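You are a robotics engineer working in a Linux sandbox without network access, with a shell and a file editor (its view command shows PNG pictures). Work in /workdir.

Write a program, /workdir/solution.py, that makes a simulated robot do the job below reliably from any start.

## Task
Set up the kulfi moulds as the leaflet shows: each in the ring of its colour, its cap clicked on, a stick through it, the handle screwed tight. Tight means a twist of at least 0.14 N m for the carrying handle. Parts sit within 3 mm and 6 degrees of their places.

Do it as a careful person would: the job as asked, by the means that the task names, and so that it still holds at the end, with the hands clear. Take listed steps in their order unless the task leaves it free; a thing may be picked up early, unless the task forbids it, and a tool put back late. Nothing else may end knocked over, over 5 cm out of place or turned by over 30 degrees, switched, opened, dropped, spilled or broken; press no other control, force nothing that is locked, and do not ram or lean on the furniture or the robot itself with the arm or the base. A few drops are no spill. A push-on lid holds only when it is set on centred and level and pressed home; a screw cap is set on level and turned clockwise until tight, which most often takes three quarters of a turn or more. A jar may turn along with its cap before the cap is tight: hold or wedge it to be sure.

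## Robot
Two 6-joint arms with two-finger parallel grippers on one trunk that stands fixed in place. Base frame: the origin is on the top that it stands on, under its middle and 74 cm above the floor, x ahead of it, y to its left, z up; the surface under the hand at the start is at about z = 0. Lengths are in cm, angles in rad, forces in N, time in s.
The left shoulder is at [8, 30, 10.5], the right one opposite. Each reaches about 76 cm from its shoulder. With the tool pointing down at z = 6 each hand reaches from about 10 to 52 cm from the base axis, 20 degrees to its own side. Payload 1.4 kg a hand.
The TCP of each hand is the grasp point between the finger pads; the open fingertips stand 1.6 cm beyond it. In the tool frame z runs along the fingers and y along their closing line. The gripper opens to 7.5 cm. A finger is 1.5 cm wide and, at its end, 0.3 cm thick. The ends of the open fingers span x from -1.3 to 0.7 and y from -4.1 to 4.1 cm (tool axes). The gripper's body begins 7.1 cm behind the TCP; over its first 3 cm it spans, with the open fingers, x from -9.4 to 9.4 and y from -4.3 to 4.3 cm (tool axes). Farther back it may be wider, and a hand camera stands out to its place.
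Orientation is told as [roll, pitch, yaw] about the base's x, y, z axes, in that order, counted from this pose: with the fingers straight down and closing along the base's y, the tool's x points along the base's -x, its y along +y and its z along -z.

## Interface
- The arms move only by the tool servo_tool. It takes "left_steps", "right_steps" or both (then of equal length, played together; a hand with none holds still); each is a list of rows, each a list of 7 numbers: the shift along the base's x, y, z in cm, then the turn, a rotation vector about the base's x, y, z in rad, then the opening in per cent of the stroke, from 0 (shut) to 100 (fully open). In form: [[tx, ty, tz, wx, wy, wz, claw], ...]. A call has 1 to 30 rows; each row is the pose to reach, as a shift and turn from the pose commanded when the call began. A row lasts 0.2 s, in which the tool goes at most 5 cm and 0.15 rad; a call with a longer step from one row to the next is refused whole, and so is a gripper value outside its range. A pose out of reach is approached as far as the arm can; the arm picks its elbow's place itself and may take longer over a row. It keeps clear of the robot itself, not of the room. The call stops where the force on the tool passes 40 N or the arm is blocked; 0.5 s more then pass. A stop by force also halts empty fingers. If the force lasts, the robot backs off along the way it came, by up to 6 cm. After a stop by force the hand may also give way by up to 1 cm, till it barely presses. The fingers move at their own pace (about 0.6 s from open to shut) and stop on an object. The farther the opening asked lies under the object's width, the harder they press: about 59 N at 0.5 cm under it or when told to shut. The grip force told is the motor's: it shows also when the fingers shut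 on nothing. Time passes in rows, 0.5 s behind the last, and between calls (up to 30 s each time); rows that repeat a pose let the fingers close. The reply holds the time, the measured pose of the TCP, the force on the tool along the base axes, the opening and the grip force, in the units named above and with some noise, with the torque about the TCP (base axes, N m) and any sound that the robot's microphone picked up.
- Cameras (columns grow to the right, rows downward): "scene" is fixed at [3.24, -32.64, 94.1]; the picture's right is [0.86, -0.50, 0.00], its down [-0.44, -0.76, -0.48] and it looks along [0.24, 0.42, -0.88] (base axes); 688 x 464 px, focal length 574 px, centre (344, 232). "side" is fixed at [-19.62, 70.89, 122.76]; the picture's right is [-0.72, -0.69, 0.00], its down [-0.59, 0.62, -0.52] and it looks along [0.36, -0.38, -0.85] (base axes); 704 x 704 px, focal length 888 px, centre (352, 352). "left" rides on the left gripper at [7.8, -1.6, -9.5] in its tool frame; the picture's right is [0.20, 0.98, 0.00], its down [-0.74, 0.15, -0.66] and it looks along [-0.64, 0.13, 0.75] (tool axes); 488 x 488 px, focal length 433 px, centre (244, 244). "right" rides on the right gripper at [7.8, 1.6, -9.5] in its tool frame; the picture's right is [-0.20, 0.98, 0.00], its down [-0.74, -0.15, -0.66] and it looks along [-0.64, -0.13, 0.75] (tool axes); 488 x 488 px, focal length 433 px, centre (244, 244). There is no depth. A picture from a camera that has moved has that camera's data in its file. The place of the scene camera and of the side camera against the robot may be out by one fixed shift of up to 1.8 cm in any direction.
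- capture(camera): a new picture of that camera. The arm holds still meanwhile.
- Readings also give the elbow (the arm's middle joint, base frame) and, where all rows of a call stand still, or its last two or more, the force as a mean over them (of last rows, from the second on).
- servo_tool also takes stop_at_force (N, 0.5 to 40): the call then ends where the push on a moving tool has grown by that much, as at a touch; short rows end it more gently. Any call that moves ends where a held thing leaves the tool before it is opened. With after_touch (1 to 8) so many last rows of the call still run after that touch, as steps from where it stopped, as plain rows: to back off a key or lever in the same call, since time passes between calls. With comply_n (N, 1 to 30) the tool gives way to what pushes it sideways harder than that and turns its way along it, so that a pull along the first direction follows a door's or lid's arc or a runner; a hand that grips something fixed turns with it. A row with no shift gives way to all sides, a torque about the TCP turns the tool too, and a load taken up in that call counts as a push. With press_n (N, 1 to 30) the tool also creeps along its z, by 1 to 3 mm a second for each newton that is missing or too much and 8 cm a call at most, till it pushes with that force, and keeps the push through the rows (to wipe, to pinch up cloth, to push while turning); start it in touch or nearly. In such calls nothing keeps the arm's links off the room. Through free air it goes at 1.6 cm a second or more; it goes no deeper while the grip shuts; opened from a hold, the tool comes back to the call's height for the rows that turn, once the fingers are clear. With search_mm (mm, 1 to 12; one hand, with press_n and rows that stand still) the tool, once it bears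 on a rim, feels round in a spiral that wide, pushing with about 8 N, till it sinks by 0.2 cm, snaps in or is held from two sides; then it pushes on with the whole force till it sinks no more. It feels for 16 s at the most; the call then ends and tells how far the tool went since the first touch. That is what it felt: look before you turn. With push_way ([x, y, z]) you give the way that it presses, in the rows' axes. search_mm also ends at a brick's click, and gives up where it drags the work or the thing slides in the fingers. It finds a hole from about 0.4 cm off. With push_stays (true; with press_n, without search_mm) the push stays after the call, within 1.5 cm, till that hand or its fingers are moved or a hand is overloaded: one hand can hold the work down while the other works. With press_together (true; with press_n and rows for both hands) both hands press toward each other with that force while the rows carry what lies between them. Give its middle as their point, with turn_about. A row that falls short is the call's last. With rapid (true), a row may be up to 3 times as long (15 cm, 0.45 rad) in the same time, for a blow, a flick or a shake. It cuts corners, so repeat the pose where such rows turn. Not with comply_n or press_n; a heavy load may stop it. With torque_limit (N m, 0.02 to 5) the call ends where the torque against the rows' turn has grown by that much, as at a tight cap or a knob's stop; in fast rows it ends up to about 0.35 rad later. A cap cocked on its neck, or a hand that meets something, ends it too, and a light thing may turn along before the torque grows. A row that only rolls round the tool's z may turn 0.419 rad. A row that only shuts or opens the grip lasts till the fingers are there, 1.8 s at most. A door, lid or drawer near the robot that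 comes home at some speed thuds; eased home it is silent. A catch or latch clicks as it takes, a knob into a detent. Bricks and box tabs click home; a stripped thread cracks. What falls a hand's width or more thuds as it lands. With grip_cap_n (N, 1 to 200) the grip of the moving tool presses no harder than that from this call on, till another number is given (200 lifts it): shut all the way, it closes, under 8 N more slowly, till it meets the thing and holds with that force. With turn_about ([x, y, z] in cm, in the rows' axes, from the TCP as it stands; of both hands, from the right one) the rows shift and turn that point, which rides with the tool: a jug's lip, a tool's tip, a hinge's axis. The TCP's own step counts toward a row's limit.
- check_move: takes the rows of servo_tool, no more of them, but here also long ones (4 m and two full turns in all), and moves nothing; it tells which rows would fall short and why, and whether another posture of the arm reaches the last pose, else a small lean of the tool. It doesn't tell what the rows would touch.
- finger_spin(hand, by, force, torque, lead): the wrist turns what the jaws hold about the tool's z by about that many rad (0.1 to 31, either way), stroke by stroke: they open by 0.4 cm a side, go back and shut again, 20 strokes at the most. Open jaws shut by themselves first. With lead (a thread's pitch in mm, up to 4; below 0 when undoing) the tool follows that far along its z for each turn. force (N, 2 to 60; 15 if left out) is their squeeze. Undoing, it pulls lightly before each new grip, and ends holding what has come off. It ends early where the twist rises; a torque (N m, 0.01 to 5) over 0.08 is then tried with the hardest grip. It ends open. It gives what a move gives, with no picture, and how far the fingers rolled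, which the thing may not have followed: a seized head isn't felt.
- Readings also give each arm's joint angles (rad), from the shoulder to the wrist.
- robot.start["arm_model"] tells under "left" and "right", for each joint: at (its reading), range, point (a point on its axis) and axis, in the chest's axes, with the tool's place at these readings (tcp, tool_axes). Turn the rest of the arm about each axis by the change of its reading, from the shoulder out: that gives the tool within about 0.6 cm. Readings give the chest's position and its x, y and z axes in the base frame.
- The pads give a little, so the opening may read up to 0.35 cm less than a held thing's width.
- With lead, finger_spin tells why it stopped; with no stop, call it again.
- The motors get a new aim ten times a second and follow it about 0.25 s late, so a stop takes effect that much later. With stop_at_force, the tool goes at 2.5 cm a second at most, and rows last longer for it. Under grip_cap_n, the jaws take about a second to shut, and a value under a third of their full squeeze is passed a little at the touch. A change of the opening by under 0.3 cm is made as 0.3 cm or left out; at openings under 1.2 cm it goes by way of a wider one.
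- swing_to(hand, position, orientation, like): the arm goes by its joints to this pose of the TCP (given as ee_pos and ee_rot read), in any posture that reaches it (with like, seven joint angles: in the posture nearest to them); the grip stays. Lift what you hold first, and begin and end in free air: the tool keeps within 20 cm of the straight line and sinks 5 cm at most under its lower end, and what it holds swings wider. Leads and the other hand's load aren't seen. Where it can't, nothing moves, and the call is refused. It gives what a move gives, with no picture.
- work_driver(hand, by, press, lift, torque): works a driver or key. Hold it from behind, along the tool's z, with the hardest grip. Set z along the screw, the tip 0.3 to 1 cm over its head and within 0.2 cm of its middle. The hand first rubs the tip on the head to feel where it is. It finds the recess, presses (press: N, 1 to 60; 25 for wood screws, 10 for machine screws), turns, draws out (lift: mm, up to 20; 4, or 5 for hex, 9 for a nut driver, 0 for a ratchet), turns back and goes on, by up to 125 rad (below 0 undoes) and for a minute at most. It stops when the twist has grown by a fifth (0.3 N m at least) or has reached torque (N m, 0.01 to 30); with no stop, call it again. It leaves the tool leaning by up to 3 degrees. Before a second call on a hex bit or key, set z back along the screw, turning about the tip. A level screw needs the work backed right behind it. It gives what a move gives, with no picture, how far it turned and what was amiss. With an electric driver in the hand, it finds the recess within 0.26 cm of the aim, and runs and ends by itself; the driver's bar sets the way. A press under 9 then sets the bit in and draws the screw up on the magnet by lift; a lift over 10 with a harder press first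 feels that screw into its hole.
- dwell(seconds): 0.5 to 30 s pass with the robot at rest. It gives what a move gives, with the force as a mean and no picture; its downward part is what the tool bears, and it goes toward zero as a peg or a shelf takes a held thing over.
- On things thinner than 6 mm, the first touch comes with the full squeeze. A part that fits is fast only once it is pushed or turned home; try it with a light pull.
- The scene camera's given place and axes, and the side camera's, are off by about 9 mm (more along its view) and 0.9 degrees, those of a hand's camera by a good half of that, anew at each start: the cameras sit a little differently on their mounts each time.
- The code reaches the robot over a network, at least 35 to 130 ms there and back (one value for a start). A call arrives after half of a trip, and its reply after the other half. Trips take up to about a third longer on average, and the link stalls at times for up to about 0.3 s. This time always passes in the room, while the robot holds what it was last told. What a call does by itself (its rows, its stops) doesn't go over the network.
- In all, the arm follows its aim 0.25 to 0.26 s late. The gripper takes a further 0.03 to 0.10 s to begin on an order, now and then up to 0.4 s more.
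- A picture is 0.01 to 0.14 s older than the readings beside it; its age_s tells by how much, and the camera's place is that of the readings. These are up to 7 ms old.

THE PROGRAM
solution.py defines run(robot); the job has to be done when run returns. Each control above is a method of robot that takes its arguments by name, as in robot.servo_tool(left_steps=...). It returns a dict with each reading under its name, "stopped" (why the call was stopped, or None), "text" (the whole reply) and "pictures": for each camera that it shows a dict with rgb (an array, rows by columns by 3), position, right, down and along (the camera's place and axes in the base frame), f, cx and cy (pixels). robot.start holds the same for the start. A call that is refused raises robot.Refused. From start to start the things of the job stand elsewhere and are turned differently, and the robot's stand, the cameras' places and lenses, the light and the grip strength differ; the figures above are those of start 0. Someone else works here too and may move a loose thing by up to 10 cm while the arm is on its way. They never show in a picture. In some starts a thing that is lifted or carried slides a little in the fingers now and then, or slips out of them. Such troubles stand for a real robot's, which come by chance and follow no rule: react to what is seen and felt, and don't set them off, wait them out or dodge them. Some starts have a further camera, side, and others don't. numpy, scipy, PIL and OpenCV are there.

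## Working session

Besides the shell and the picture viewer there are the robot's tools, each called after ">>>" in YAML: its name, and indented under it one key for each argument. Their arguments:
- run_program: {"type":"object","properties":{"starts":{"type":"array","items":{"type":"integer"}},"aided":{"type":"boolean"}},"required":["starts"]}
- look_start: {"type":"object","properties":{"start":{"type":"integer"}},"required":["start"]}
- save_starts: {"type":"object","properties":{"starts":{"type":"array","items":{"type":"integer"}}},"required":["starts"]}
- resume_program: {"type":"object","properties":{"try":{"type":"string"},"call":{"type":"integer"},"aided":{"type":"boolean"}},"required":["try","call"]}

Start 0 reads:
time_s: 0.0
left_ee_pos: [39.78, 29.44, 11.47]
left_ee_rot: [-0.011, 0.01, 0.003]
left_force: [0.3, -0.8, -0.3]
left_wrist_torque: [0.0, -0.01, 0.01]
left_grip_width: 7.51
left_finger_force: 0.2
left_joint angles: [0.009, 0.44, 0.0, 1.33, 1.382, 1.56, 0.012]
left_elbow: [19.2, 29.89, 34.4]
right_ee_pos: [39.83, -29.52, 12.24]
right_ee_rot: [0.012, 0.019, 0.007]
right_force: [-1.1, -0.1, -0.5]
right_wrist_torque: [0.01, -0.02, 0.03]
right_grip_width: 7.51
right_finger_force: 0.0
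right_joint angles: [0.009, 0.452, 0.0, 1.283, 1.426, 1.559, 0.0]
right_elbow: [19.5, -29.89, 34.19]
chest position: [-0.0, 0.0, 10.51]
chest axes: [[1.0, 0.0, 0.0], [0.0, 1.0, 0.0], [0.0, 0.0, 1.0]]
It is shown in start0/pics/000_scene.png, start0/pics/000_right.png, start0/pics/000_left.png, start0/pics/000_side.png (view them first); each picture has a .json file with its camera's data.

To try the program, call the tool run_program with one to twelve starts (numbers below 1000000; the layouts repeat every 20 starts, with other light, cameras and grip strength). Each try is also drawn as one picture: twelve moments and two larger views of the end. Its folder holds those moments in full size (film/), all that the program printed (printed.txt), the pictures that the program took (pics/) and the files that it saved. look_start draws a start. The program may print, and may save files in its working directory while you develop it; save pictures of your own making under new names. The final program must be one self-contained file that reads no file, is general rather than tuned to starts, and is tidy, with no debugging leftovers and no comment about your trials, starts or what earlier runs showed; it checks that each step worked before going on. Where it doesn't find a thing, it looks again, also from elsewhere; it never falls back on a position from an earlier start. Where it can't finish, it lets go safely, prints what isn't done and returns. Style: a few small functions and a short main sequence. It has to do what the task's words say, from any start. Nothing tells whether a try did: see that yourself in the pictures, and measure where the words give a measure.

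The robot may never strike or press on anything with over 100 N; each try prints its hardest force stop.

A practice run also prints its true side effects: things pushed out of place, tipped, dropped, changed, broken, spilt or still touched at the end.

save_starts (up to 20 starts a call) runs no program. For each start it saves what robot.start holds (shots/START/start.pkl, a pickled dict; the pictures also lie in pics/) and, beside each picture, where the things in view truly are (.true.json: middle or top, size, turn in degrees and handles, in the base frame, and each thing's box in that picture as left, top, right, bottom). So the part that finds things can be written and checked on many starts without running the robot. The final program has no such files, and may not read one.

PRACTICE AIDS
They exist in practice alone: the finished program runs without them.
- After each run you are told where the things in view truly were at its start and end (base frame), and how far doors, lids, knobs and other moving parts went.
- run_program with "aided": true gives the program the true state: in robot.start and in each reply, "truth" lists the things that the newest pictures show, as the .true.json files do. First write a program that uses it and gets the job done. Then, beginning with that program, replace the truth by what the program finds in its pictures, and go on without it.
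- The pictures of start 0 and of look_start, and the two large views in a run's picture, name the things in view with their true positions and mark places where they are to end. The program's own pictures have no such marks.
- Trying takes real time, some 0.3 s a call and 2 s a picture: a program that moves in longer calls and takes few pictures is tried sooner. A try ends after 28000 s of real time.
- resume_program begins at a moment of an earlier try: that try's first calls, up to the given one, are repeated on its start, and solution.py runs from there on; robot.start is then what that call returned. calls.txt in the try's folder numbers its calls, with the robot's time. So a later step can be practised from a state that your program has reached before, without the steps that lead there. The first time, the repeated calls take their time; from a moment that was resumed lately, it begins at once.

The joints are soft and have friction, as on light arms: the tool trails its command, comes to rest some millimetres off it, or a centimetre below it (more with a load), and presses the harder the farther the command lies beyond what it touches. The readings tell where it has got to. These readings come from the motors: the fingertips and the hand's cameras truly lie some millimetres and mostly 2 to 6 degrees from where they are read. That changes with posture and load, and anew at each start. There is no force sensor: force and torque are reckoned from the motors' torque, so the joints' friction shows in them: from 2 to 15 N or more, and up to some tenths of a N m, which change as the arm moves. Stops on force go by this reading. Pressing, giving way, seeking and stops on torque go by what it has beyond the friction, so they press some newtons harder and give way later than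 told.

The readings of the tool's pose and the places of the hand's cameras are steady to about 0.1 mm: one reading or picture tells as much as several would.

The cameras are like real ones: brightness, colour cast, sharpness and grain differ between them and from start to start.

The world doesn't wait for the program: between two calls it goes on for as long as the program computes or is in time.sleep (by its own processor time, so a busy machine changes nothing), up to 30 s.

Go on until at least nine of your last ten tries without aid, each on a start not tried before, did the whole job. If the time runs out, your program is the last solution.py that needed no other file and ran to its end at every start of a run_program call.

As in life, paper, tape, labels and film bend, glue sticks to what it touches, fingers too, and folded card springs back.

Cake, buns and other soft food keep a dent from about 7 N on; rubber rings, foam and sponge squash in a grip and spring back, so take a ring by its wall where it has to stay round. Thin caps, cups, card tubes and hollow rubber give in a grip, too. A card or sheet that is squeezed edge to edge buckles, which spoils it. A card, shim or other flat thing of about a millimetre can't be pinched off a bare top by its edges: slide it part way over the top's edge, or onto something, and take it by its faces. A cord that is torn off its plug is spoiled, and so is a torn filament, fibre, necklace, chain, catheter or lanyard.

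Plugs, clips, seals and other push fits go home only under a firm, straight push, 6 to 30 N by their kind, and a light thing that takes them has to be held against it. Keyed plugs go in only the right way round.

```bash
cd /workdir; ls -laR . | head -50; cat start0/pics/*.json; nproc; free -g; python3 -c "import numpy, scipy, cv2, PIL; print(numpy.__version__, scipy.__version__, cv2.__version__, PIL.__version__)"
```

```text
.:
total 16
drwxr-xr-x  4 agent agent 4096 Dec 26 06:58 .
drwxr-xr-x 22 root  root  4096 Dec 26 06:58 ..
drwxr-xr-x  2 agent agent 4096 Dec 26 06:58 pics
drwxr-xr-x  3 agent agent 4096 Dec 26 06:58 start0

./pics:
total 8
drwxr-xr-x 2 agent agent 4096 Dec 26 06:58 .
drwxr-xr-x 4 agent agent 4096 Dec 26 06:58 ..

./start0:
total 12
drwxr-xr-x 3 agent agent 4096 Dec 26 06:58 .
drwxr-xr-x 4 agent agent 4096 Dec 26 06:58 ..
drwxr-xr-x 2 agent agent 4096 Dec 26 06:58 pics

./start0/pics:
total 1796
drwxr-xr-x 2 agent agent   4096 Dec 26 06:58 .
drwxr-xr-x 3 agent agent   4096 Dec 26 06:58 ..
-rw-r--r-- 1 agent agent    195 Jan  1  1970 000_left.json
-rw-r--r-- 1 agent agent 285916 Jan  1  1970 000_left.png
-rw-r--r-- 1 agent agent    197 Jan  1  1970 000_right.json
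-rw-r--r-- 1 agent agent 230925 Jan  1  1970 000_right.png
-rw-r--r-- 1 agent agent    193 Jan  1  1970 000_scene.json
-rw-r--r-- 1 agent agent 469967 Jan  1  1970 000_scene.png
-rw-r--r-- 1 agent agent    197 Jan  1  1970 000_side.json
-rw-r--r-- 1 agent agent 822357 Jan  1  1970 000_side.png
{"position": [32.18, 27.97, 21.04], "right": [-0.2056, 0.9786, -0.008], "down": [0.7445, 0.1618, 0.6477], "along": [0.6352, 0.1273, -0.7618], "f": 433.0, "cx": 244.0, "cy": 244.0, "age_s": 0.032}{"position": [32.26, -28.13, 21.82], "right": [0.1965, 0.9804, 0.0094], "down": [0.7516, -0.1568, 0.6407], "along": [0.6296, -0.1189, -0.7678], "f": 433.0, "cx": 244.0, "cy": 244.0, "age_s": 0.021}{"position": [3.24, -32.64, 94.1], "right": [0.8634, -0.5046, 0.0], "down": [-0.4424, -0.757, -0.4809], "along": [0.2427, 0.4152, -0.8768], "f": 574.1, "cx": 344.0, "cy": 232.0, "age_s": 0.032}{"position": [-19.62, 70.89, 122.76], "right": [-0.7242, -0.6896, 0.0], "down": [-0.588, 0.6174, -0.5225], "along": [0.3603, -0.3784, -0.8526], "f": 888.5, "cx": 352.0, "cy": 352.0, "age_s": 0.033}2
               total        used        free      shared  buff/cache   available
Mem:               3           0           3           0           0           3
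Swap:              0           0           0
2.3.5 1.16.1 4.12.0 12.3.0
```

View /workdir/start0/pics/000_scene.png

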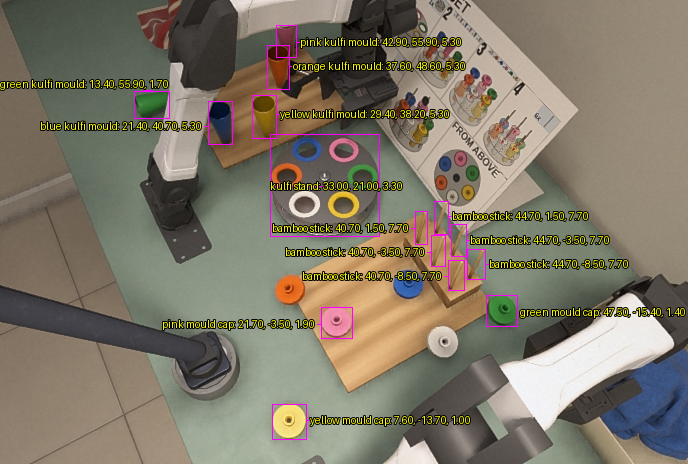

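View /workdir/start0/pics/000_side.png

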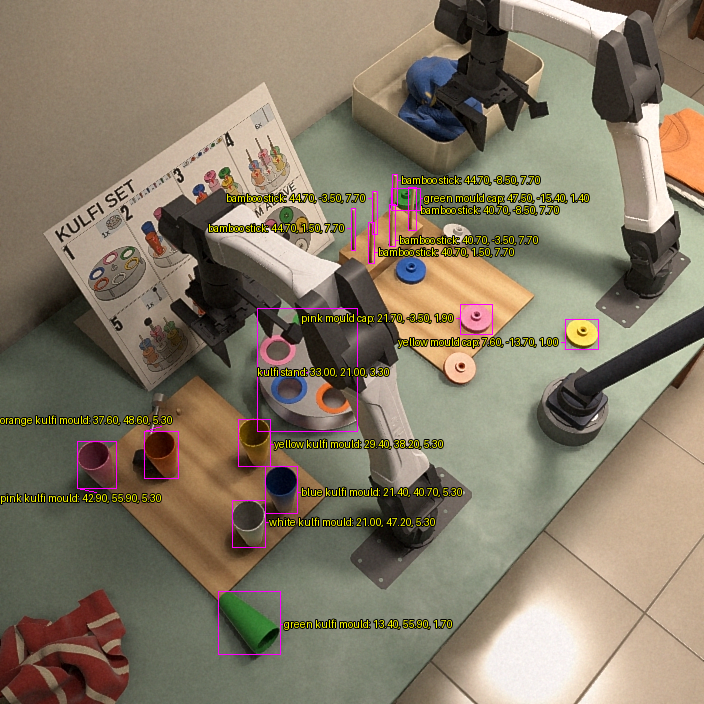

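View /workdir/start0/pics/000_left.png

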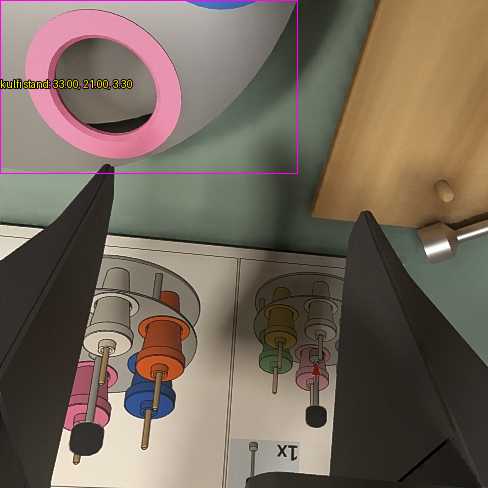

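View /workdir/start0/pics/000_right.png

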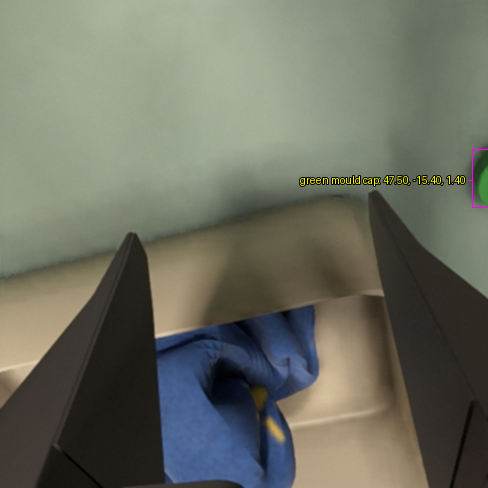

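>>> save_starts:
  starts: [0,1,2,3,4,5,6,7,8,9,10,11,12,13,14,15,16,17,18,19]

```text
shots/0: start.pkl, pics/000_scene.true.json, pics/000_right.true.json, pics/000_left.true.json, pics/000_side.true.json
shots/1: start.pkl, pics/000_scene.true.json, pics/000_right.true.json, pics/000_left.true.json, pics/000_side.true.json
shots/2: start.pkl, pics/000_scene.true.json, pics/000_right.true.json, pics/000_left.true.json, pics/000_side.true.json
shots/3: start.pkl, pics/000_scene.true.json, pics/000_right.true.json, pics/000_left.true.json, pics/000_side.true.json
shots/4: start.pkl, pics/000_scene.true.json, pics/000_right.true.json, pics/000_left.true.json, pics/000_side.true.json
shots/5: start.pkl, pics/000_scene.true.json, pics/000_right.true.json, pics/000_left.true.json, pics/000_side.true.json
shots/6: start.pkl, pics/000_scene.true.json, pics/000_right.true.json, pics/000_left.true.json, pics/000_side.true.json
shots/7: start.pkl, pics/000_scene.true.json, pics/000_right.true.json, pics/000_left.true.json, pics/000_side.true.json
shots/8: start.pkl, pics/000_scene.true.json, pics/000_right.true.json, pics/000_left.true.json, pics/000_side.true.json
shots/9: start.pkl, pics/000_scene.true.json, pics/000_right.true.json, pics/000_left.true.json, pics/000_side.true.json
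start 10: the simulator could not run this start; take another
shots/11: start.pkl, pics/000_scene.true.json, pics/000_right.true.json, pics/000_left.true.json, pics/000_side.true.json
shots/12: start.pkl, pics/000_scene.true.json, pics/000_right.true.json, pics/000_left.true.json, pics/000_side.true.json
shots/13: start.pkl, pics/000_scene.true.json, pics/000_right.true.json, pics/000_left.true.json, pics/000_side.true.json
shots/14: start.pkl, pics/000_scene.true.json, pics/000_right.true.json, pics/000_left.true.json, pics/000_side.true.json
shots/15: start.pkl, pics/000_scene.true.json, pics/000_right.true.json, pics/000_left.true.json, pics/000_side.true.json
shots/16: start.pkl, pics/000_scene.true.json, pics/000_right.true.json, pics/000_left.true.json, pics/000_side.true.json
shots/17: start.pkl, pics/000_scene.true.json, pics/000_right.true.json, pics/000_left.true.json, pics/000_side.true.json
shots/18: start.pkl, pics/000_scene.true.json, pics/000_right.true.json, pics/000_left.true.json, pics/000_side.true.json
shots/19: start.pkl, pics/000_scene.true.json, pics/000_right.true.json, pics/000_left.true.json, pics/000_side.true.json
```

```bash
cd /workdir; ls -R shots/0; cat shots/0/pics/000_side.true.json; echo; cat shots/0/pics/000_scene.true.json; python3 -c "
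import pickle
s=pickle.load(open('shots/0/start.pkl','rb'))
for k,v in s.items():
    if k=='pictures':
        for c,p in v.items(): print(c,{a:(b if a!='rgb' else b.shape) for a,b in p.items()})
    else: print(k,v)
"; which gcc g++ cc; pip list 2>/dev/null
```

```text
shots/0:
pics
start.pkl

shots/0/pics:
000_left.json
000_left.png
000_left.true.json
000_right.json
000_right.png
000_right.true.json
000_scene.json
000_scene.png
000_scene.true.json
000_side.json
000_side.png
000_side.true.json
{"time_s": 0.0, "things": [{"name": "kulfi stand", "centre": [33.0, 21.0, 3.3], "size": [20.0, 20.0, 6.6], "yaw": -90.0, "tilt": 0, "foot_top_z": [0.0, 6.6], "box": [257, 308, 357, 431]}, {"name": "yellow kulfi mould", "centre": [29.4, 38.2, 5.3], "size": [4.4, 4.3, 8.8], "yaw": -112.0, "tilt": 0, "foot_top_z": [0.9, 9.7], "box": [238, 419, 270, 466]}, {"name": "bamboo stick", "centre": [40.7, 1.5, 7.7], "size": [0.6, 0.6, 13.5], "yaw": 90.0, "tilt": 0, "foot_top_z": [0.9, 14.4], "box": [368, 222, 374, 263]}, {"name": "green kulfi mould", "centre": [13.4, 55.9, 1.7], "size": [4.4, 4.3, 8.8], "yaw": -94.0, "tilt": 83, "foot_top_z": [-1.7, 5.1], "box": [218, 591, 280, 654]}, {"name": "bamboo stick", "centre": [40.7, -3.5, 7.7], "size": [0.6, 0.6, 13.5], "yaw": 90.0, "tilt": 0, "foot_top_z": [0.9, 14.4], "box": [389, 204, 395, 246]}, {"name": "pink kulfi mould", "centre": [42.9, 55.9, 5.3], "size": [4.4, 4.3, 8.8], "yaw": -45.0, "tilt": 0, "foot_top_z": [0.9, 9.7], "box": [77, 441, 116, 488]}, {"name": "bamboo stick", "centre": [40.7, -8.5, 7.7], "size": [0.6, 0.6, 13.5], "yaw": 90.0, "tilt": 0, "foot_top_z": [0.9, 14.4], "box": [408, 187, 416, 230]}, {"name": "blue kulfi mould", "centre": [21.4, 40.7, 5.3], "size": [4.4, 4.3, 8.8], "yaw": 90.0, "tilt": 0, "foot_top_z": [0.9, 9.7],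 "box": [265, 466, 297, 513]}, {"name": "bamboo stick", "centre": [44.7, 1.5, 7.7], "size": [0.6, 0.6, 13.5], "yaw": 90.0, "tilt": 0, "foot_top_z": [0.9, 14.4], "box": [351, 208, 355, 250]}, {"name": "orange kulfi mould", "centre": [37.6, 48.6, 5.3], "size": [4.4, 4.3, 8.8], "yaw": 76.0, "tilt": 0, "foot_top_z": [0.9, 9.7], "box": [144, 431, 178, 478]}, {"name": "bamboo stick", "centre": [44.7, -3.5, 7.7], "size": [0.6, 0.6, 13.5], "yaw": 90.0, "tilt": 0, "foot_top_z": [0.9, 14.4], "box": [372, 191, 377, 234]}, {"name": "white kulfi mould", "centre": [21.0, 47.2, 5.3], "size": [4.4, 4.3, 8.8], "yaw": -135.0, "tilt": 0, "foot_top_z": [0.9, 9.7], "box": [232, 500, 265, 547]}, {"name": "bamboo stick", "centre": [44.7, -8.5, 7.7], "size": [0.6, 0.6, 13.5], "yaw": 90.0, "tilt": 0, "foot_top_z": [0.9, 14.4], "box": [392, 174, 397, 205]}, {"name": "yellow mould cap", "centre": [7.6, -13.7, 1.0], "size": [5.1, 5.0, 1.9], "yaw": 6.0, "tilt": 0, "foot_top_z": [0.0, 1.9], "box": [565, 319, 598, 349]}, {"name": "green mould cap", "centre": [47.5, -15.4, 1.4], "size": [5.1, 5.0, 1.9], "yaw": -58.0, "tilt": 11, "foot_top_z": [-0.1, 2.9], "box": [391, 188, 420, 210]}, {"name": "pink mould cap", "centre": [21.7, -3.5, 1.9], "size": [5.1, 5.0, 1.9], "yaw": 90.0, "tilt": 0, "foot_top_z": [0.9, 2.8], "box": [460, 304, 492, 334]}]}
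{"time_s": 0.0, "things": [{"name": "kulfi stand", "centre": [33.0, 21.0, 3.3], "size": [20.0, 20.0, 6.6], "yaw": -90.0, "tilt": 0, "foot_top_z": [0.0, 6.6], "box": [270, 134, 379, 236]}, {"name": "yellow kulfi mould", "centre": [29.4, 38.2, 5.3], "size": [4.4, 4.3, 8.8], "yaw": -112.0, "tilt": 0, "foot_top_z": [0.9, 9.7], "box": [252, 95, 276, 138]}, {"name": "bamboo stick", "centre": [40.7, 1.5, 7.7], "size": [0.6, 0.6, 13.5], "yaw": 90.0, "tilt": 0, "foot_top_z": [0.9, 14.4], "box": [415, 211, 427, 244]}, {"name": "green kulfi mould", "centre": [13.4, 55.9, 1.7], "size": [4.4, 4.3, 8.8], "yaw": -94.0, "tilt": 83, "foot_top_z": [-1.7, 5.1], "box": [134, 91, 169, 118]}, {"name": "bamboo stick", "centre": [40.7, -3.5, 7.7], "size": [0.6, 0.6, 13.5], "yaw": 90.0, "tilt": 0, "foot_top_z": [0.9, 14.4], "box": [431, 235, 445, 266]}, {"name": "pink kulfi mould", "centre": [42.9, 55.9, 5.3], "size": [4.4, 4.3, 8.8], "yaw": -45.0, "tilt": 0, "foot_top_z": [0.9, 9.7], "box": [276, 25, 296, 57]}, {"name": "bamboo stick", "centre": [40.7, -8.5, 7.7], "size": [0.6, 0.6, 13.5], "yaw": 90.0, "tilt": 0, "foot_top_z": [0.9, 14.4], "box": [448, 260, 464, 290]}, {"name": "blue kulfi mould", "centre": [21.4, 40.7, 5.3], "size": [4.4, 4.3, 8.8], "yaw": 90.0, "tilt": 0, "foot_top_z": [0.9, 9.7], "box": [208, 101, 232, 144]}, {"name": "bamboo stick", "centre": [44.7, 1.5, 7.7], "size": [0.6, 0.6, 13.5], "yaw": 90.0, "tilt": 0, "foot_top_z": [0.9, 14.4], "box": [434, 201, 448, 234]}, {"name": "orange kulfi mould", "centre": [37.6, 48.6, 5.3], "size": [4.4, 4.3, 8.8], "yaw": 76.0, "tilt": 0, "foot_top_z": [0.9, 9.7], "box": [267, 45, 289, 89]}, {"name": "bamboo stick", "centre": [44.7, -3.5, 7.7], "size": [0.6, 0.6, 13.5], "yaw": 90.0, "tilt": 0, "foot_top_z": [0.9, 14.4], "box": [451, 224, 466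, 256]}, {"name": "white kulfi mould", "centre": [21.0, 47.2, 5.3], "size": [4.4, 4.3, 8.8], "yaw": -135.0, "tilt": 0, "foot_top_z": [0.9, 9.7]}, {"name": "bamboo stick", "centre": [44.7, -8.5, 7.7], "size": [0.6, 0.6, 13.5], "yaw": 90.0, "tilt": 0, "foot_top_z": [0.9, 14.4], "box": [467, 249, 485, 279]}, {"name": "yellow mould cap", "centre": [7.6, -13.7, 1.0], "size": [5.1, 5.0, 1.9], "yaw": 6.0, "tilt": 0, "foot_top_z": [0.0, 1.9], "box": [272, 404, 306, 439]}, {"name": "green mould cap", "centre": [47.5, -15.4, 1.4], "size": [5.1, 5.0, 1.9], "yaw": -58.0, "tilt": 11, "foot_top_z": [-0.1, 2.9], "box": [486, 295, 517, 326]}, {"name": "pink mould cap", "centre": [21.7, -3.5, 1.9], "size": [5.1, 5.0, 1.9], "yaw": 90.0, "tilt": 0, "foot_top_z": [0.9, 2.8], "box": [321, 307, 352, 338]}]}stopped None
text time_s: 0.0
left_ee_pos: [39.78, 29.44, 11.47]
left_ee_rot: [-0.011, 0.01, 0.003]
left_force: [0.3, -0.8, -0.3]
left_wrist_torque: [0.0, -0.01, 0.01]
left_grip_width: 7.51
left_finger_force: 0.2
left_joint angles: [0.009, 0.44, 0.0, 1.33, 1.382, 1.56, 0.012]
left_elbow: [19.2, 29.89, 34.4]
right_ee_pos: [39.83, -29.52, 12.24]
right_ee_rot: [0.012, 0.019, 0.007]
right_force: [-1.1, -0.1, -0.5]
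right_wrist_torque: [0.01, -0.02, 0.03]
right_grip_width: 7.51
right_finger_force: 0.0
right_joint angles: [0.009, 0.452, 0.0, 1.283, 1.426, 1.559, 0.0]
right_elbow: [19.5, -29.89, 34.19]
chest position: [-0.0, 0.0, 10.51]
chest axes: [[1.0, 0.0, 0.0], [0.0, 1.0, 0.0], [0.0, 0.0, 1.0]]
time_s 0.0
left_ee_pos [39.78, 29.44, 11.47]
left_ee_rot [-0.011, 0.01, 0.003]
left_force [0.3, -0.8, -0.3]
left_wrist_torque [0.0, -0.01, 0.01]
left_grip_width 7.51
left_finger_force 0.2
left_joint angles [0.009, 0.44, 0.0, 1.33, 1.382, 1.56, 0.012]
left_elbow [19.2, 29.89, 34.4]
right_ee_pos [39.83, -29.52, 12.24]
right_ee_rot [0.012, 0.019, 0.007]
right_force [-1.1, -0.1, -0.5]
right_wrist_torque [0.01, -0.02, 0.03]
right_grip_width 7.51
right_finger_force 0.0
right_joint angles [0.009, 0.452, 0.0, 1.283, 1.426, 1.559, 0.0]
right_elbow [19.5, -29.89, 34.19]
chest position [-0.0, 0.0, 10.51]
chest axes [[1.0, 0.0, 0.0], [0.0, 1.0, 0.0], [0.0, 0.0, 1.0]]
scene {'position': array([  3.24, -32.64,  94.1 ]), 'right': array([ 0.8634, -0.5046,  0.    ]), 'down': array([-0.4424, -0.757 , -0.4809]), 'along': array([ 0.2427,  0.4152, -0.8768]), 'f': 574.1, 'cx': 344.0, 'cy': 232.0, 'age_s': 0.032, 'rgb': (464, 688, 3)}
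right {'position': array([ 32.26, -28.13,  21.82]), 'right': array([0.1965, 0.9804, 0.0094]), 'down': array([ 0.7516, -0.1568,  0.6407]), 'along': array([ 0.6296, -0.1189, -0.7678]), 'f': 433.0, 'cx': 244.0, 'cy': 244.0, 'age_s': 0.021, 'rgb': (488, 488, 3)}
left {'position': array([32.18, 27.97, 21.04]), 'right': array([-0.2056,  0.9786, -0.008 ]), 'down': array([0.7445, 0.1618, 0.6477]), 'along': array([ 0.6352,  0.1273, -0.7618]), 'f': 433.0, 'cx': 244.0, 'cy': 244.0, 'age_s': 0.032, 'rgb': (488, 488, 3)}
side {'position': array([-19.62,  70.89, 122.76]), 'right': array([-0.7242, -0.6896,  0.    ]), 'down': array([-0.588 ,  0.6174, -0.5225]), 'along': array([ 0.3603, -0.3784, -0.8526]), 'f': 888.5, 'cx': 352.0, 'cy': 352.0, 'age_s': 0.033, 'rgb': (704, 704, 3)}
arm_model {'left': {'at': [0.0089, 0.43912, 0.0, 1.32977, 1.38282, 1.55945, 0.01222], 'range': [[-2.58309, 3.01942], [-1.53589, 2.05949], [0.0, 0.0], [0.03491, 3.05433], [-1.53589, 1.53589], [0.03491, 3.10669], [-2.05949, 2.05949]], 'point': [[6.0, 30.0, -4.09], [8.0, 29.98, 0.0], [8.0, 29.98, 0.0], [19.22, 29.88, 23.9], [44.42, 29.66, 24.96], [48.3, 29.62, 17.52], [44.31, 29.62, 14.03]], 'axis': [[0.0, 0.0, -1.0], [0.0089, 1.0, 0.0], [0.0, 0.0, 0.0], [0.0089, 1.0, 0.0], [0.0089, 1.0, 0.0], [0.9999, -0.0089, -0.01], [0.0101, 0.0112, 0.9999]], 'slides': [False, False, False, False, False, False, False], 'tcp': [39.78, 29.46, 0.98], 'tool_axes': [[-0.9999, -0.0033, 0.0102], [-0.0034, 0.9999, -0.0112], [-0.0101, -0.0112, -0.9999]]}, 'right': {'at': [0.00803, 0.45221, 0.0, 1.28299, 1.42524, 1.55806, 0.00052], 'range': [[-2.58309, 3.01942], [-1.53589, 2.05949], [0.0, 0.0], [0.03491, 3.05433], [-1.53589, 1.53589], [0.03491, 3.10669], [-2.05949, 2.05949]], 'point': [[6.0, -30.0, -4.09], [8.0, -29.98, 0.0], [8.0, -29.98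, 0.0], [19.54, -29.89, 23.75], [44.69, -29.69, 25.66], [48.5, -29.66, 18.19], [44.48, -29.65, 14.73]], 'axis': [[0.0, 0.0, 1.0], [-0.0079, 1.0, 0.0], [0.0, 0.0, 0.0], [-0.0079, 1.0, 0.0], [-0.0079, 1.0, 0.0], [-0.9998, -0.0079, 0.0189], [-0.019, 0.0126, -0.9997]], 'slides': [False, False, False, False, False, False, False], 'tcp': [39.83, -29.52, 1.72], 'tool_axes': [[-0.9998, -0.0075, 0.0189], [-0.0072, 0.9999, 0.0128], [-0.019, 0.0126, -0.9997]]}}which: no gcc in (/usr/local/sbin:/usr/local/bin:/usr/sbin:/usr/bin:/sbin:/bin)
which: no g++ in (/usr/local/sbin:/usr/local/bin:/usr/sbin:/usr/bin:/sbin:/bin)
which: no cc in (/usr/local/sbin:/usr/local/bin:/usr/sbin:/usr/bin:/sbin:/bin)
```

```bash
cd /workdir; cat > /tmp/a.py <<'E'
import pickle,glob,json,os
import numpy as np
from PIL import Image
for s in range(20):
    if not os.path.exists(f'shots/{s}/start.pkl'): continue
    st=pickle.load(open(f'shots/{s}/start.pkl','rb'))
    print('=====',s,list(st['pictures']), st['left_ee_pos'],st['right_ee_pos'],st['chest position'], st['pictures']['scene']['position'], st['pictures']['scene']['f'], st['pictures']['left']['f'],st['arm_model']['left']['point'][0],st['arm_model']['right']['point'][0])
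    th={}
    for f in glob.glob(f'shots/{s}/pics/*.true.json'):
        for t in json.load(open(f))['things']:
            th[(t['name'],tuple(t['centre']))]=t
    for k in sorted(th):
        t=th[k]
        if 'stick' in t['name'] and t['tilt']==0: continue
        print('  ',t['name'],t['centre'],'yaw',t['yaw'],'tilt',t['tilt'], {a:b for a,b in t.items() if a not in('name','centre','yaw','tilt','box','size','foot_top_z')} or '', t['size'] if not ('cap' in t['name'] or 'mould' in t['name'] or 'stand' in t['name']) else '')
    print('   sticks',[k[1][:2] for k in sorted(th) if 'stick' in k[0]])
E
python3 /tmp/a.py
```

```text
===== 0 ['scene', 'right', 'left', 'side'] [39.78, 29.44, 11.47] [39.83, -29.52, 12.24] [-0.0, 0.0, 10.51] [  3.24 -32.64  94.1 ] 574.1 433.0 [6.0, 30.0, -4.09] [6.0, -30.0, -4.09]
   blue kulfi mould [21.4, 40.7, 5.3] yaw 90.0 tilt 0  
   green kulfi mould [13.4, 55.9, 1.7] yaw -94.0 tilt 83  
   green mould cap [47.5, -15.4, 1.4] yaw -58.0 tilt 11  
   kulfi stand [33.0, 21.0, 3.3] yaw -90.0 tilt 0  
   orange kulfi mould [37.6, 48.6, 5.3] yaw 76.0 tilt 0  
   pink kulfi mould [42.9, 55.9, 5.3] yaw -45.0 tilt 0  
   pink mould cap [21.7, -3.5, 1.9] yaw 90.0 tilt 0  
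   white kulfi mould [21.0, 47.2, 5.3] yaw -135.0 tilt 0  
   yellow kulfi mould [29.4, 38.2, 5.3] yaw -112.0 tilt 0  
   yellow mould cap [7.6, -13.7, 1.0] yaw 6.0 tilt 0  
   sticks [(40.7, -8.5), (40.7, -3.5), (40.7, 1.5), (44.7, -8.5), (44.7, -3.5), (44.7, 1.5)]
===== 1 ['scene', 'right', 'left', 'side'] [39.79, 29.51, 10.46] [15.81, -53.92, 12.35] [0.0, 0.01, 10.49] [-23.03  46.48  69.15] 575.6 433.0 [6.0, 30.0, -4.09] [6.0, -30.0, -4.09]
   blue kulfi mould [13.1, 2.0, 1.7] yaw -93.0 tilt 83  
   green kulfi mould [18.6, 15.9, 5.3] yaw 114.0 tilt 0  
   green mould cap [40.4, -55.5, 1.6] yaw -134.0 tilt 16  
   kulfi stand [33.0, -18.9, 3.3] yaw -92.0 tilt 0  
   orange kulfi mould [41.0, -1.2, 5.3] yaw 11.0 tilt 0  
   pink kulfi mould [39.0, 20.8, 1.7] yaw 171.0 tilt 83  
   pink mould cap [3.5, -46.0, 1.0] yaw -136.0 tilt 0  
   white kulfi mould [26.6, 7.3, 5.3] yaw 180.0 tilt 0  
   yellow kulfi mould [35.3, 8.8, 5.3] yaw 147.0 tilt 0  
   yellow mould cap [19.5, -43.4, 1.9] yaw -170.0 tilt 0  
   sticks [(40.7, -48.5), (40.7, -43.5), (40.7, -38.5), (44.7, -48.5), (44.7, -43.5), (44.7, -38.5)]
===== 2 ['scene', 'right', 'left', 'side'] [39.72, 29.44, 11.07] [39.85, -29.48, 12.2] [0.02, -0.01, 10.49] [ -2.7  -27.53  89.98] 571.5 433.0 [6.0, 30.0, -4.09] [6.0, -30.0, -4.09]
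   blue kulfi mould [21.3, 27.0, 5.3] yaw -16.0 tilt 0  
   green kulfi mould [32.7, 50.9, 1.7] yaw 0.0 tilt 83  
   green mould cap [39.3, -25.5, 1.7] yaw 97.0 tilt 17  
   kulfi stand [33.0, 11.0, 3.3] yaw -90.0 tilt 0  
   orange kulfi mould [37.5, 37.4, 5.3] yaw 4.0 tilt 0  
   pink kulfi mould [44.3, 44.3, 5.3] yaw 40.0 tilt 0  
   pink mould cap [23.3, -17.0, 1.9] yaw 161.0 tilt 0  
   white kulfi mould [20.6, 34.9, 5.3] yaw 158.0 tilt 0  
   yellow kulfi mould [28.8, 30.5, 5.3] yaw 90.0 tilt 0  
   yellow mould cap [11.6, -15.9, 1.0] yaw 173.0 tilt 0  
   sticks [(42.1, -8.7), (42.3, -13.7), (42.4, -18.7), (46.1, -8.6), (46.3, -13.6), (46.4, -18.6)]
===== 3 ['scene', 'right', 'left', 'side'] [39.76, 29.45, 11.43] [39.8, -29.53, 12.2] [0.01, 0.0, 10.5] [ 54.09 -35.35  87.96] 627.4 433.0 [6.0, 30.0, -4.09] [6.0, -30.0, -4.09]
   blue kulfi mould [19.3, 39.4, 5.3] yaw 37.0 tilt 0  
   green kulfi mould [20.8, 57.6, 1.8] yaw 8.0 tilt 83  
   green mould cap [27.4, -18.2, 1.9] yaw 15.0 tilt 0  
   kulfi stand [28.0, 16.0, 3.3] yaw -90.0 tilt 0  
   orange kulfi mould [35.5, 51.3, 5.3] yaw 16.0 tilt 0  
   pink kulfi mould [21.8, 32.0, 5.3] yaw -168.0 tilt 0  
   pink mould cap [18.1, -8.2, 1.9] yaw 90.0 tilt 0  
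   white kulfi mould [12.8, 49.7, 5.3] yaw -5.0 tilt 0  
   yellow kulfi mould [39.6, 37.0, 5.3] yaw 13.0 tilt 0  
   yellow mould cap [13.4, -19.1, 1.6] yaw 14.0 tilt 16  
   sticks [(34.8, -14.0), (35.1, -9.0), (35.5, -4.0), (38.8, -14.3), (39.1, -9.3), (39.5, -4.3)]
===== 4 ['scene', 'right', 'left', 'side'] [39.72, 29.48, 11.52] [39.81, -29.51, 12.22] [0.01, -0.0, 10.5] [-18.05  74.07 122.75] 637.4 433.0 [6.0, 30.0, -4.09] [6.0, -30.0, -4.09]
   blue kulfi mould [20.9, 37.3, 5.3] yaw 158.0 tilt 0  
   green kulfi mould [36.2, 62.2, 1.8] yaw -21.0 tilt 83  
   green mould cap [30.7, -11.1, 1.9] yaw 90.0 tilt 0  
   kulfi stand [38.5, 20.0, 3.3] yaw -88.0 tilt 0  
   orange kulfi mould [43.5, 51.5, 5.3] yaw 72.0 tilt 0  
   pink kulfi mould [34.6, 48.2, 5.3] yaw -50.0 tilt 0  
   pink mould cap [20.3, -4.0, 1.9] yaw 173.0 tilt 0  
   white kulfi mould [20.1, 52.7, 5.3] yaw -123.0 tilt 0  
   yellow kulfi mould [29.9, 37.3, 5.3] yaw 39.0 tilt 0  
   yellow mould cap [21.4, -13.0, 1.9] yaw 78.0 tilt 0  
   sticks [(40.7, -8.5), (40.7, -3.5), (40.7, 1.5), (44.7, -8.5), (44.7, -3.5), (44.7, 1.5)]
===== 5 ['scene', 'right', 'left', 'side'] [39.76, 29.44, 11.44] [39.76, -29.5, 12.2] [-0.01, 0.0, 10.5] [  2.78 -84.06  86.96] 637.4 433.0 [6.0, 30.0, -4.09] [6.0, -30.0, -4.09]
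   blue kulfi mould [17.1, 23.2, 4.4] yaw -12.0 tilt 0  
   green kulfi mould [23.3, 48.2, 4.4] yaw 111.0 tilt 0  
   green mould cap [31.4, -24.9, 1.8] yaw -14.0 tilt 20  
   kulfi stand [33.0, 11.0, 3.3] yaw -90.0 tilt 0  
   orange kulfi mould [51.1, 37.3, 1.7] yaw -99.0 tilt 83  
   pink kulfi mould [36.4, 33.1, 5.3] yaw -108.0 tilt 0  
   pink mould cap [11.2, -14.0, 1.0] yaw 10.0 tilt 0  
   white kulfi mould [33.0, 50.9, 1.7] yaw 0.0 tilt 83  
   yellow kulfi mould [28.1, 34.0, 5.3] yaw -108.0 tilt 0  
   yellow mould cap [23.1, -13.3, 1.9] yaw 0.0 tilt 0  
   sticks [(40.7, -18.5), (40.7, -13.5), (40.7, -8.5), (44.7, -18.5), (44.7, -13.5), (44.7, -8.5)]
===== 6 ['scene', 'right', 'left', 'side'] [39.68, 29.43, 11.42] [39.78, -29.45, 12.18] [0.0, 0.0, 10.49] [-19.05 -39.44  74.12] 575.6 433.0 [6.0, 30.0, -4.09] [6.0, -30.0, -4.09]
   blue kulfi mould [26.5, 28.4, 5.3] yaw 157.0 tilt 0  
   blue mould cap [45.6, -3.2, 1.6] yaw 12.0 tilt 16  
   green kulfi mould [22.2, 37.6, 5.3] yaw 174.0 tilt 0  
   green mould cap [47.3, -24.7, 1.4] yaw -132.0 tilt 12  
   kulfi stand [33.0, 11.0, 3.3] yaw -90.0 tilt 0  
   orange kulfi mould [51.1, 38.6, 1.8] yaw 114.0 tilt 83  
   pink kulfi mould [33.8, 33.4, 5.3] yaw -127.0 tilt 0  
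   pink mould cap [9.6, -13.6, 1.0] yaw -163.0 tilt 0  
   white kulfi mould [25.9, 52.2, 1.8] yaw 21.0 tilt 83  
   yellow kulfi mould [39.8, 51.0, 1.7] yaw 178.0 tilt 83  
   yellow mould cap [16.8, -24.0, 1.5] yaw 137.0 tilt 12  
   sticks [(40.7, -18.5), (40.7, -13.5), (40.7, -8.5), (44.7, -13.5), (44.7, -8.5)]
===== 7 ['scene', 'right', 'left', 'side'] [39.82, 29.43, 11.37] [39.77, -29.56, 12.17] [0.0, 0.02, 10.47] [-25.75  71.52  71.59] 472.9 433.0 [6.0, 30.0, -4.09] [6.0, -30.0, -4.09]
   blue kulfi mould [43.3, 44.2, 4.4] yaw 137.0 tilt 0  
   green kulfi mould [15.2, 56.8, 1.8] yaw 15.0 tilt 83  
   green mould cap [26.8, -20.0, 1.7] yaw -72.0 tilt 19  
   kulfi stand [30.3, 15.7, 3.3] yaw 8.0 tilt 0  
   orange kulfi mould [37.4, 55.8, 1.7] yaw -171.0 tilt 83  
   pink kulfi mould [22.5, 35.3, 5.3] yaw -63.0 tilt 0  
   pink mould cap [11.1, -7.9, 1.5] yaw 84.0 tilt 13  
   white kulfi mould [23.7, 49.7, 5.3] yaw -73.0 tilt 0  
   yellow kulfi mould [15.9, 33.7, 5.3] yaw -98.0 tilt 0  
   yellow mould cap [13.7, -19.1, 1.6] yaw 165.0 tilt 15  
   sticks [(35.7, -13.5), (35.7, -8.5), (35.7, -3.5), (39.7, -13.5), (39.7, -8.5), (39.7, -3.5)]
===== 8 ['scene', 'right', 'left', 'side'] [39.74, 29.41, 11.57] [39.71, -29.53, 12.28] [-0.0, 0.0, 10.5] [ 23.03 -47.88  82.28] 510.8 433.0 [6.0, 30.0, -4.09] [6.0, -30.0, -4.09]
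   blue kulfi mould [42.5, 50.2, 5.3] yaw -7.0 tilt 0  
   green kulfi mould [20.0, 56.4, 5.3] yaw 5.0 tilt 0  
   green mould cap [33.1, -13.5, 1.9] yaw 130.0 tilt 0  
   kulfi stand [33.0, 21.0, 3.3] yaw -90.0 tilt 0  
   orange kulfi mould [16.3, 33.1, 4.4] yaw 165.0 tilt 0  
   pink kulfi mould [36.9, 37.2, 5.3] yaw 118.0 tilt 0  
   pink mould cap [17.4, -2.7, 1.8] yaw 100.0 tilt 21  
   white kulfi mould [29.4, 53.8, 5.3] yaw -81.0 tilt 0  
   yellow kulfi mould [25.5, 37.2, 5.3] yaw -31.0 tilt 0  
   yellow mould cap [3.9, -9.8, 1.0] yaw 38.0 tilt 0  
   sticks [(40.7, -8.5), (40.7, -3.5), (40.7, 1.5), (44.7, -8.5), (44.7, -3.5), (44.7, 1.5)]
===== 9 ['scene', 'right', 'left', 'side'] [39.78, 29.47, 11.47] [39.79, -29.49, 12.2] [-0.01, 0.01, 10.49] [-16.52 -38.25  80.49] 609.7 433.0 [6.0, 30.0, -4.09] [6.0, -30.0, -4.09]
   blue kulfi mould [22.7, 41.2, 5.3] yaw 40.0 tilt 0  
   green kulfi mould [12.8, 51.0, 5.3] yaw -35.0 tilt 0  
   green mould cap [26.2, -14.8, 1.9] yaw -176.0 tilt 0  
   kulfi stand [28.0, 21.0, 3.3] yaw -90.0 tilt 0  
   orange kulfi mould [31.5, 45.5, 5.3] yaw 91.0 tilt 0  
   pink kulfi mould [34.0, 34.8, 5.3] yaw 87.0 tilt 0  
   pink mould cap [10.1, -4.6, 1.4] yaw 18.0 tilt 12  
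   white kulfi mould [21.3, 54.7, 5.3] yaw 177.0 tilt 0  
   yellow kulfi mould [23.9, 32.4, 4.8] yaw -4.0 tilt 28  
   yellow mould cap [13.1, -12.7, 1.9] yaw 105.0 tilt 0  
   sticks [(34.9, 1.1), (35.1, -3.9), (35.3, -8.9), (38.9, 1.3), (39.1, -3.7), (39.3, -8.7)]
===== 11 ['scene', 'right', 'left', 'side'] [39.73, 29.42, 11.47] [39.78, -29.47, 12.17] [-0.01, -0.02, 10.5] [-25.53 -33.07  78.96] 595.7 433.0 [6.0, 30.0, -4.09] [6.0, -30.0, -4.09]
   blue mould cap [30.3, -5.7, 1.9] yaw -176.0 tilt 0  
   green kulfi mould [16.7, 55.6, 5.3] yaw -135.0 tilt 0  
   green mould cap [27.7, -15.3, 1.6] yaw -25.0 tilt 17  
   kulfi stand [28.0, 21.0, 3.3] yaw -90.0 tilt 0  
   orange kulfi mould [29.9, 45.2, 5.3] yaw -42.0 tilt 0  
   pink kulfi mould [35.1, 37.9, 5.3] yaw -15.0 tilt 0  
   pink mould cap [14.1, 5.7, 1.8] yaw -165.0 tilt 2  
   white kulfi mould [24.8, 55.4, 5.3] yaw 2.0 tilt 0  
   yellow kulfi mould [24.6, 35.8, 5.3] yaw 134.0 tilt 0  
   yellow mould cap [7.1, -9.8, 1.0] yaw -83.0 tilt 0  
   sticks [(35.7, -8.5), (35.7, -3.5), (35.7, 1.5), (39.7, -8.5), (39.7, -3.5), (39.7, 1.5)]
===== 12 ['scene', 'right', 'left', 'side'] [39.73, 29.41, 11.62] [39.77, -29.42, 12.36] [-0.02, 0.01, 10.52] [ -9.19  70.37 117.52] 632.3 433.0 [6.0, 30.0, -4.09] [6.0, -30.0, -4.09]
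   blue kulfi mould [23.6, 31.9, 5.3] yaw 111.0 tilt 0  
   green kulfi mould [25.8, 48.9, 5.3] yaw -114.0 tilt 0  
   green mould cap [37.6, -20.5, 1.9] yaw -30.0 tilt 0  
   kulfi stand [31.3, 15.3, 3.3] yaw 90.0 tilt 0  
   orange kulfi mould [34.1, 41.7, 5.3] yaw 70.0 tilt 0  
   pink kulfi mould [44.1, 49.1, 5.3] yaw 56.0 tilt 0  
   pink mould cap [10.1, -14.2, 1.0] yaw 94.0 tilt 0  
   white kulfi mould [27.5, 40.7, 5.3] yaw 77.0 tilt 0  
   yellow kulfi mould [16.6, 28.5, 4.4] yaw 105.0 tilt 0  
   yellow mould cap [22.8, -20.4, 1.9] yaw 161.0 tilt 0  
   sticks [(40.3, -15.5), (40.5, -10.5), (40.7, -5.5), (44.3, -15.7), (44.5, -10.7), (44.7, -5.7)]
===== 13 ['scene', 'right', 'left', 'side'] [39.76, 29.4, 11.58] [39.72, -29.44, 12.23] [-0.0, -0.01, 10.51] [ -1.21 -34.96  89.3 ] 558.1 433.0 [6.0, 30.0, -4.09] [6.0, -30.0, -4.09]
   blue kulfi mould [37.4, 38.4, 5.3] yaw -65.0 tilt 0  
   green kulfi mould [26.0, 57.8, 4.4] yaw 24.0 tilt 0  
   green mould cap [30.7, -14.2, 1.9] yaw 112.0 tilt 0  
   kulfi stand [28.0, 21.0, 3.3] yaw -90.0 tilt 0  
   orange kulfi mould [23.0, 37.2, 5.3] yaw -18.0 tilt 0  
   pink kulfi mould [31.1, 48.9, 5.3] yaw 146.0 tilt 0  
   pink mould cap [9.8, -1.3, 1.0] yaw -94.0 tilt 0  
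   white kulfi mould [18.2, 51.1, 5.3] yaw -4.0 tilt 0  
   yellow kulfi mould [39.4, 52.3, 5.3] yaw -92.0 tilt 0  
   yellow mould cap [13.0, -14.6, 1.5] yaw -117.0 tilt 13  
   sticks [(35.7, -8.5), (35.7, -3.5), (35.7, 1.5), (39.7, -8.5), (39.7, -3.5), (39.7, 1.5)]
===== 14 ['scene', 'right', 'left', 'side'] [39.73, 29.39, 11.46] [39.82, -29.42, 12.21] [-0.01, 0.0, 10.5] [  -4.37 -114.96  108.72] 637.4 433.0 [6.0, 30.0, -4.09] [6.0, -30.0, -4.09]
   blue kulfi mould [36.8, 35.8, 5.3] yaw -93.0 tilt 0  
   green kulfi mould [19.7, 41.9, 5.3] yaw 95.0 tilt 0  
   green mould cap [33.7, -24.0, 1.9] yaw 80.0 tilt 0  
   kulfi stand [33.0, 11.0, 3.3] yaw -90.0 tilt 0  
   orange kulfi mould [40.2, 43.1, 5.3] yaw 128.0 tilt 0  
   pink kulfi mould [52.1, 37.5, 1.8] yaw 98.0 tilt 83  
   pink mould cap [11.7, -15.8, 1.0] yaw 18.0 tilt 0  
   white kulfi mould [31.4, 49.2, 4.4] yaw -30.0 tilt 0  
   yellow kulfi mould [18.9, 19.3, 1.7] yaw -177.0 tilt 83  
   yellow mould cap [12.4, -6.3, 1.0] yaw 93.0 tilt 0  
   sticks [(40.7, -18.5), (40.7, -13.5), (40.7, -8.5), (44.7, -18.5), (44.7, -13.5), (44.7, -8.5)]
===== 15 ['scene', 'right', 'left', 'side'] [39.71, 29.44, 11.01] [39.86, -29.48, 12.15] [0.01, -0.0, 10.5] [ -9.47  76.03 119.87] 593.8 433.0 [6.0, 30.0, -4.09] [6.0, -30.0, -4.09]
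   blue kulfi mould [27.2, 30.8, 5.3] yaw -24.0 tilt 0  
   green kulfi mould [15.2, 43.0, 5.3] yaw 37.0 tilt 0  
   green mould cap [35.5, -18.6, 1.9] yaw -5.0 tilt 0  
   kulfi stand [28.0, 16.0, 3.3] yaw -90.0 tilt 0  
   orange kulfi mould [37.5, 51.3, 5.3] yaw -22.0 tilt 0  
   pink kulfi mould [38.0, 38.0, 5.3] yaw 155.0 tilt 0  
   pink mould cap [13.5, -8.1, 1.9] yaw 17.0 tilt 0  
   white kulfi mould [18.0, 53.9, 4.4] yaw 16.0 tilt 0  
   yellow kulfi mould [30.4, 41.5, 5.3] yaw -178.0 tilt 0  
   yellow mould cap [12.4, -16.7, 1.8] yaw 57.0 tilt 21  
   sticks [(35.7, -13.5), (35.7, -8.5), (35.7, -3.5), (39.7, -13.5), (39.7, -8.5), (39.7, -3.5)]
===== 16 ['scene', 'right', 'left', 'side'] [39.82, 29.56, 12.91] [39.73, -29.36, 12.27] [-0.02, 0.0, 10.51] [-17.18 -24.46  85.31] 549.3 433.0 [6.0, 30.0, -4.09] [6.0, -30.0, -4.09]
   blue kulfi mould [18.1, 28.7, 5.3] yaw -38.0 tilt 0  
   green kulfi mould [26.0, 36.9, 5.3] yaw -88.0 tilt 0  
   green mould cap [35.8, -25.1, 1.7] yaw 169.0 tilt 18  
   kulfi stand [31.7, 11.4, 3.3] yaw 10.0 tilt 0  
   orange kulfi mould [40.6, 39.3, 5.3] yaw 22.0 tilt 0  
   pink kulfi mould [43.7, 45.7, 5.3] yaw -178.0 tilt 0  
   pink mould cap [7.3, -15.0, 1.0] yaw -168.0 tilt 0  
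   white kulfi mould [35.2, 52.7, 1.8] yaw 160.0 tilt 83  
   yellow kulfi mould [32.6, 30.5, 5.3] yaw 81.0 tilt 0  
   yellow mould cap [22.8, -25.1, 1.7] yaw -113.0 tilt 18  
   sticks [(40.7, -18.5), (40.7, -13.5), (40.7, -8.5), (44.7, -18.5), (44.7, -13.5), (44.7, -8.5)]
===== 17 ['scene', 'right', 'left', 'side'] [39.75, 29.39, 11.75] [39.79, -29.46, 12.4] [-0.01, -0.0, 10.49] [-12.44 -37.55  78.7 ] 512.2 433.0 [6.0, 30.0, -4.09] [6.0, -30.0, -4.09]
   blue kulfi mould [44.3, 46.7, 5.3] yaw 154.0 tilt 0  
   green kulfi mould [13.1, 42.7, 1.7] yaw 81.0 tilt 83  
   green mould cap [30.7, -20.0, 1.7] yaw -73.0 tilt 20  
   kulfi stand [34.9, 15.3, 3.3] yaw 99.0 tilt 0  
   orange kulfi mould [24.7, 38.1, 5.3] yaw 170.0 tilt 0  
   pink kulfi mould [37.9, 32.3, 5.3] yaw 88.0 tilt 0  
   pink mould cap [21.7, -8.5, 1.9] yaw 90.0 tilt 0  
   white kulfi mould [30.1, 51.8, 5.3] yaw 134.0 tilt 0  
   yellow kulfi mould [16.4, 28.4, 4.4] yaw -97.0 tilt 0  
   yellow mould cap [5.9, -15.2, 1.0] yaw -44.0 tilt 0  
   sticks [(40.7, -13.5), (40.7, -8.5), (40.7, -3.5), (44.7, -13.5), (44.7, -8.5), (44.7, -3.5)]
===== 18 ['scene', 'right', 'left', 'side'] [39.77, 29.46, 10.52] [39.77, -29.52, 12.74] [-0.01, 0.01, 10.51] [-39.28 -60.72  97.29] 637.4 433.0 [6.0, 30.0, -4.09] [6.0, -30.0, -4.09]
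   blue kulfi mould [14.5, 46.6, 5.3] yaw 78.0 tilt 0  
   green kulfi mould [13.7, 60.6, 5.3] yaw -73.0 tilt 0  
   green mould cap [21.1, 8.6, 1.9] yaw 94.0 tilt 0  
   kulfi stand [27.5, 26.2, 3.3] yaw -88.0 tilt 0  
   orange kulfi mould [31.8, 43.7, 5.3] yaw -80.0 tilt 0  
   pink kulfi mould [35.0, 65.8, 1.8] yaw 172.0 tilt 83  
   pink mould cap [13.4, 1.4, 1.9] yaw -33.0 tilt 0  
   white kulfi mould [20.3, 57.9, 5.3] yaw 180.0 tilt 0  
   yellow kulfi mould [24.6, 43.8, 5.3] yaw 23.0 tilt 0  
   yellow mould cap [8.8, -8.3, 1.0] yaw -108.0 tilt 0  
   sticks [(35.7, -3.5), (35.7, 1.5), (35.7, 6.5), (39.7, -3.5), (39.7, 1.5), (39.7, 6.5)]
===== 19 ['scene', 'right', 'left', 'side'] [39.71, 29.45, 11.45] [39.78, -29.47, 12.2] [-0.0, 0.01, 10.5] [-20.25 -37.01  76.59] 569.5 433.0 [6.0, 30.0, -4.09] [6.0, -30.0, -4.09]
   blue kulfi mould [41.0, 48.4, 5.3] yaw -149.0 tilt 0  
   green kulfi mould [15.2, 41.5, 5.3] yaw -170.0 tilt 0  
   green mould cap [30.3, -18.8, 1.9] yaw 48.0 tilt 0  
   kulfi stand [28.2, 15.9, 3.3] yaw -89.0 tilt 0  
   orange kulfi mould [31.6, 50.4, 5.3] yaw 46.0 tilt 0  
   pink kulfi mould [30.4, 30.7, 5.3] yaw 142.0 tilt 0  
   pink mould cap [12.1, -6.8, 1.7] yaw 32.0 tilt 19  
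   white kulfi mould [22.5, 42.6, 5.3] yaw 63.0 tilt 0  
   yellow kulfi mould [38.1, 39.1, 5.3] yaw -40.0 tilt 0  
   yellow mould cap [16.7, -16.1, 1.9] yaw 90.0 tilt 0  
   sticks [(35.7, -13.5), (35.7, -8.5), (35.7, -3.5), (39.7, -13.5), (39.7, -8.5), (39.7, -3.5)]
```

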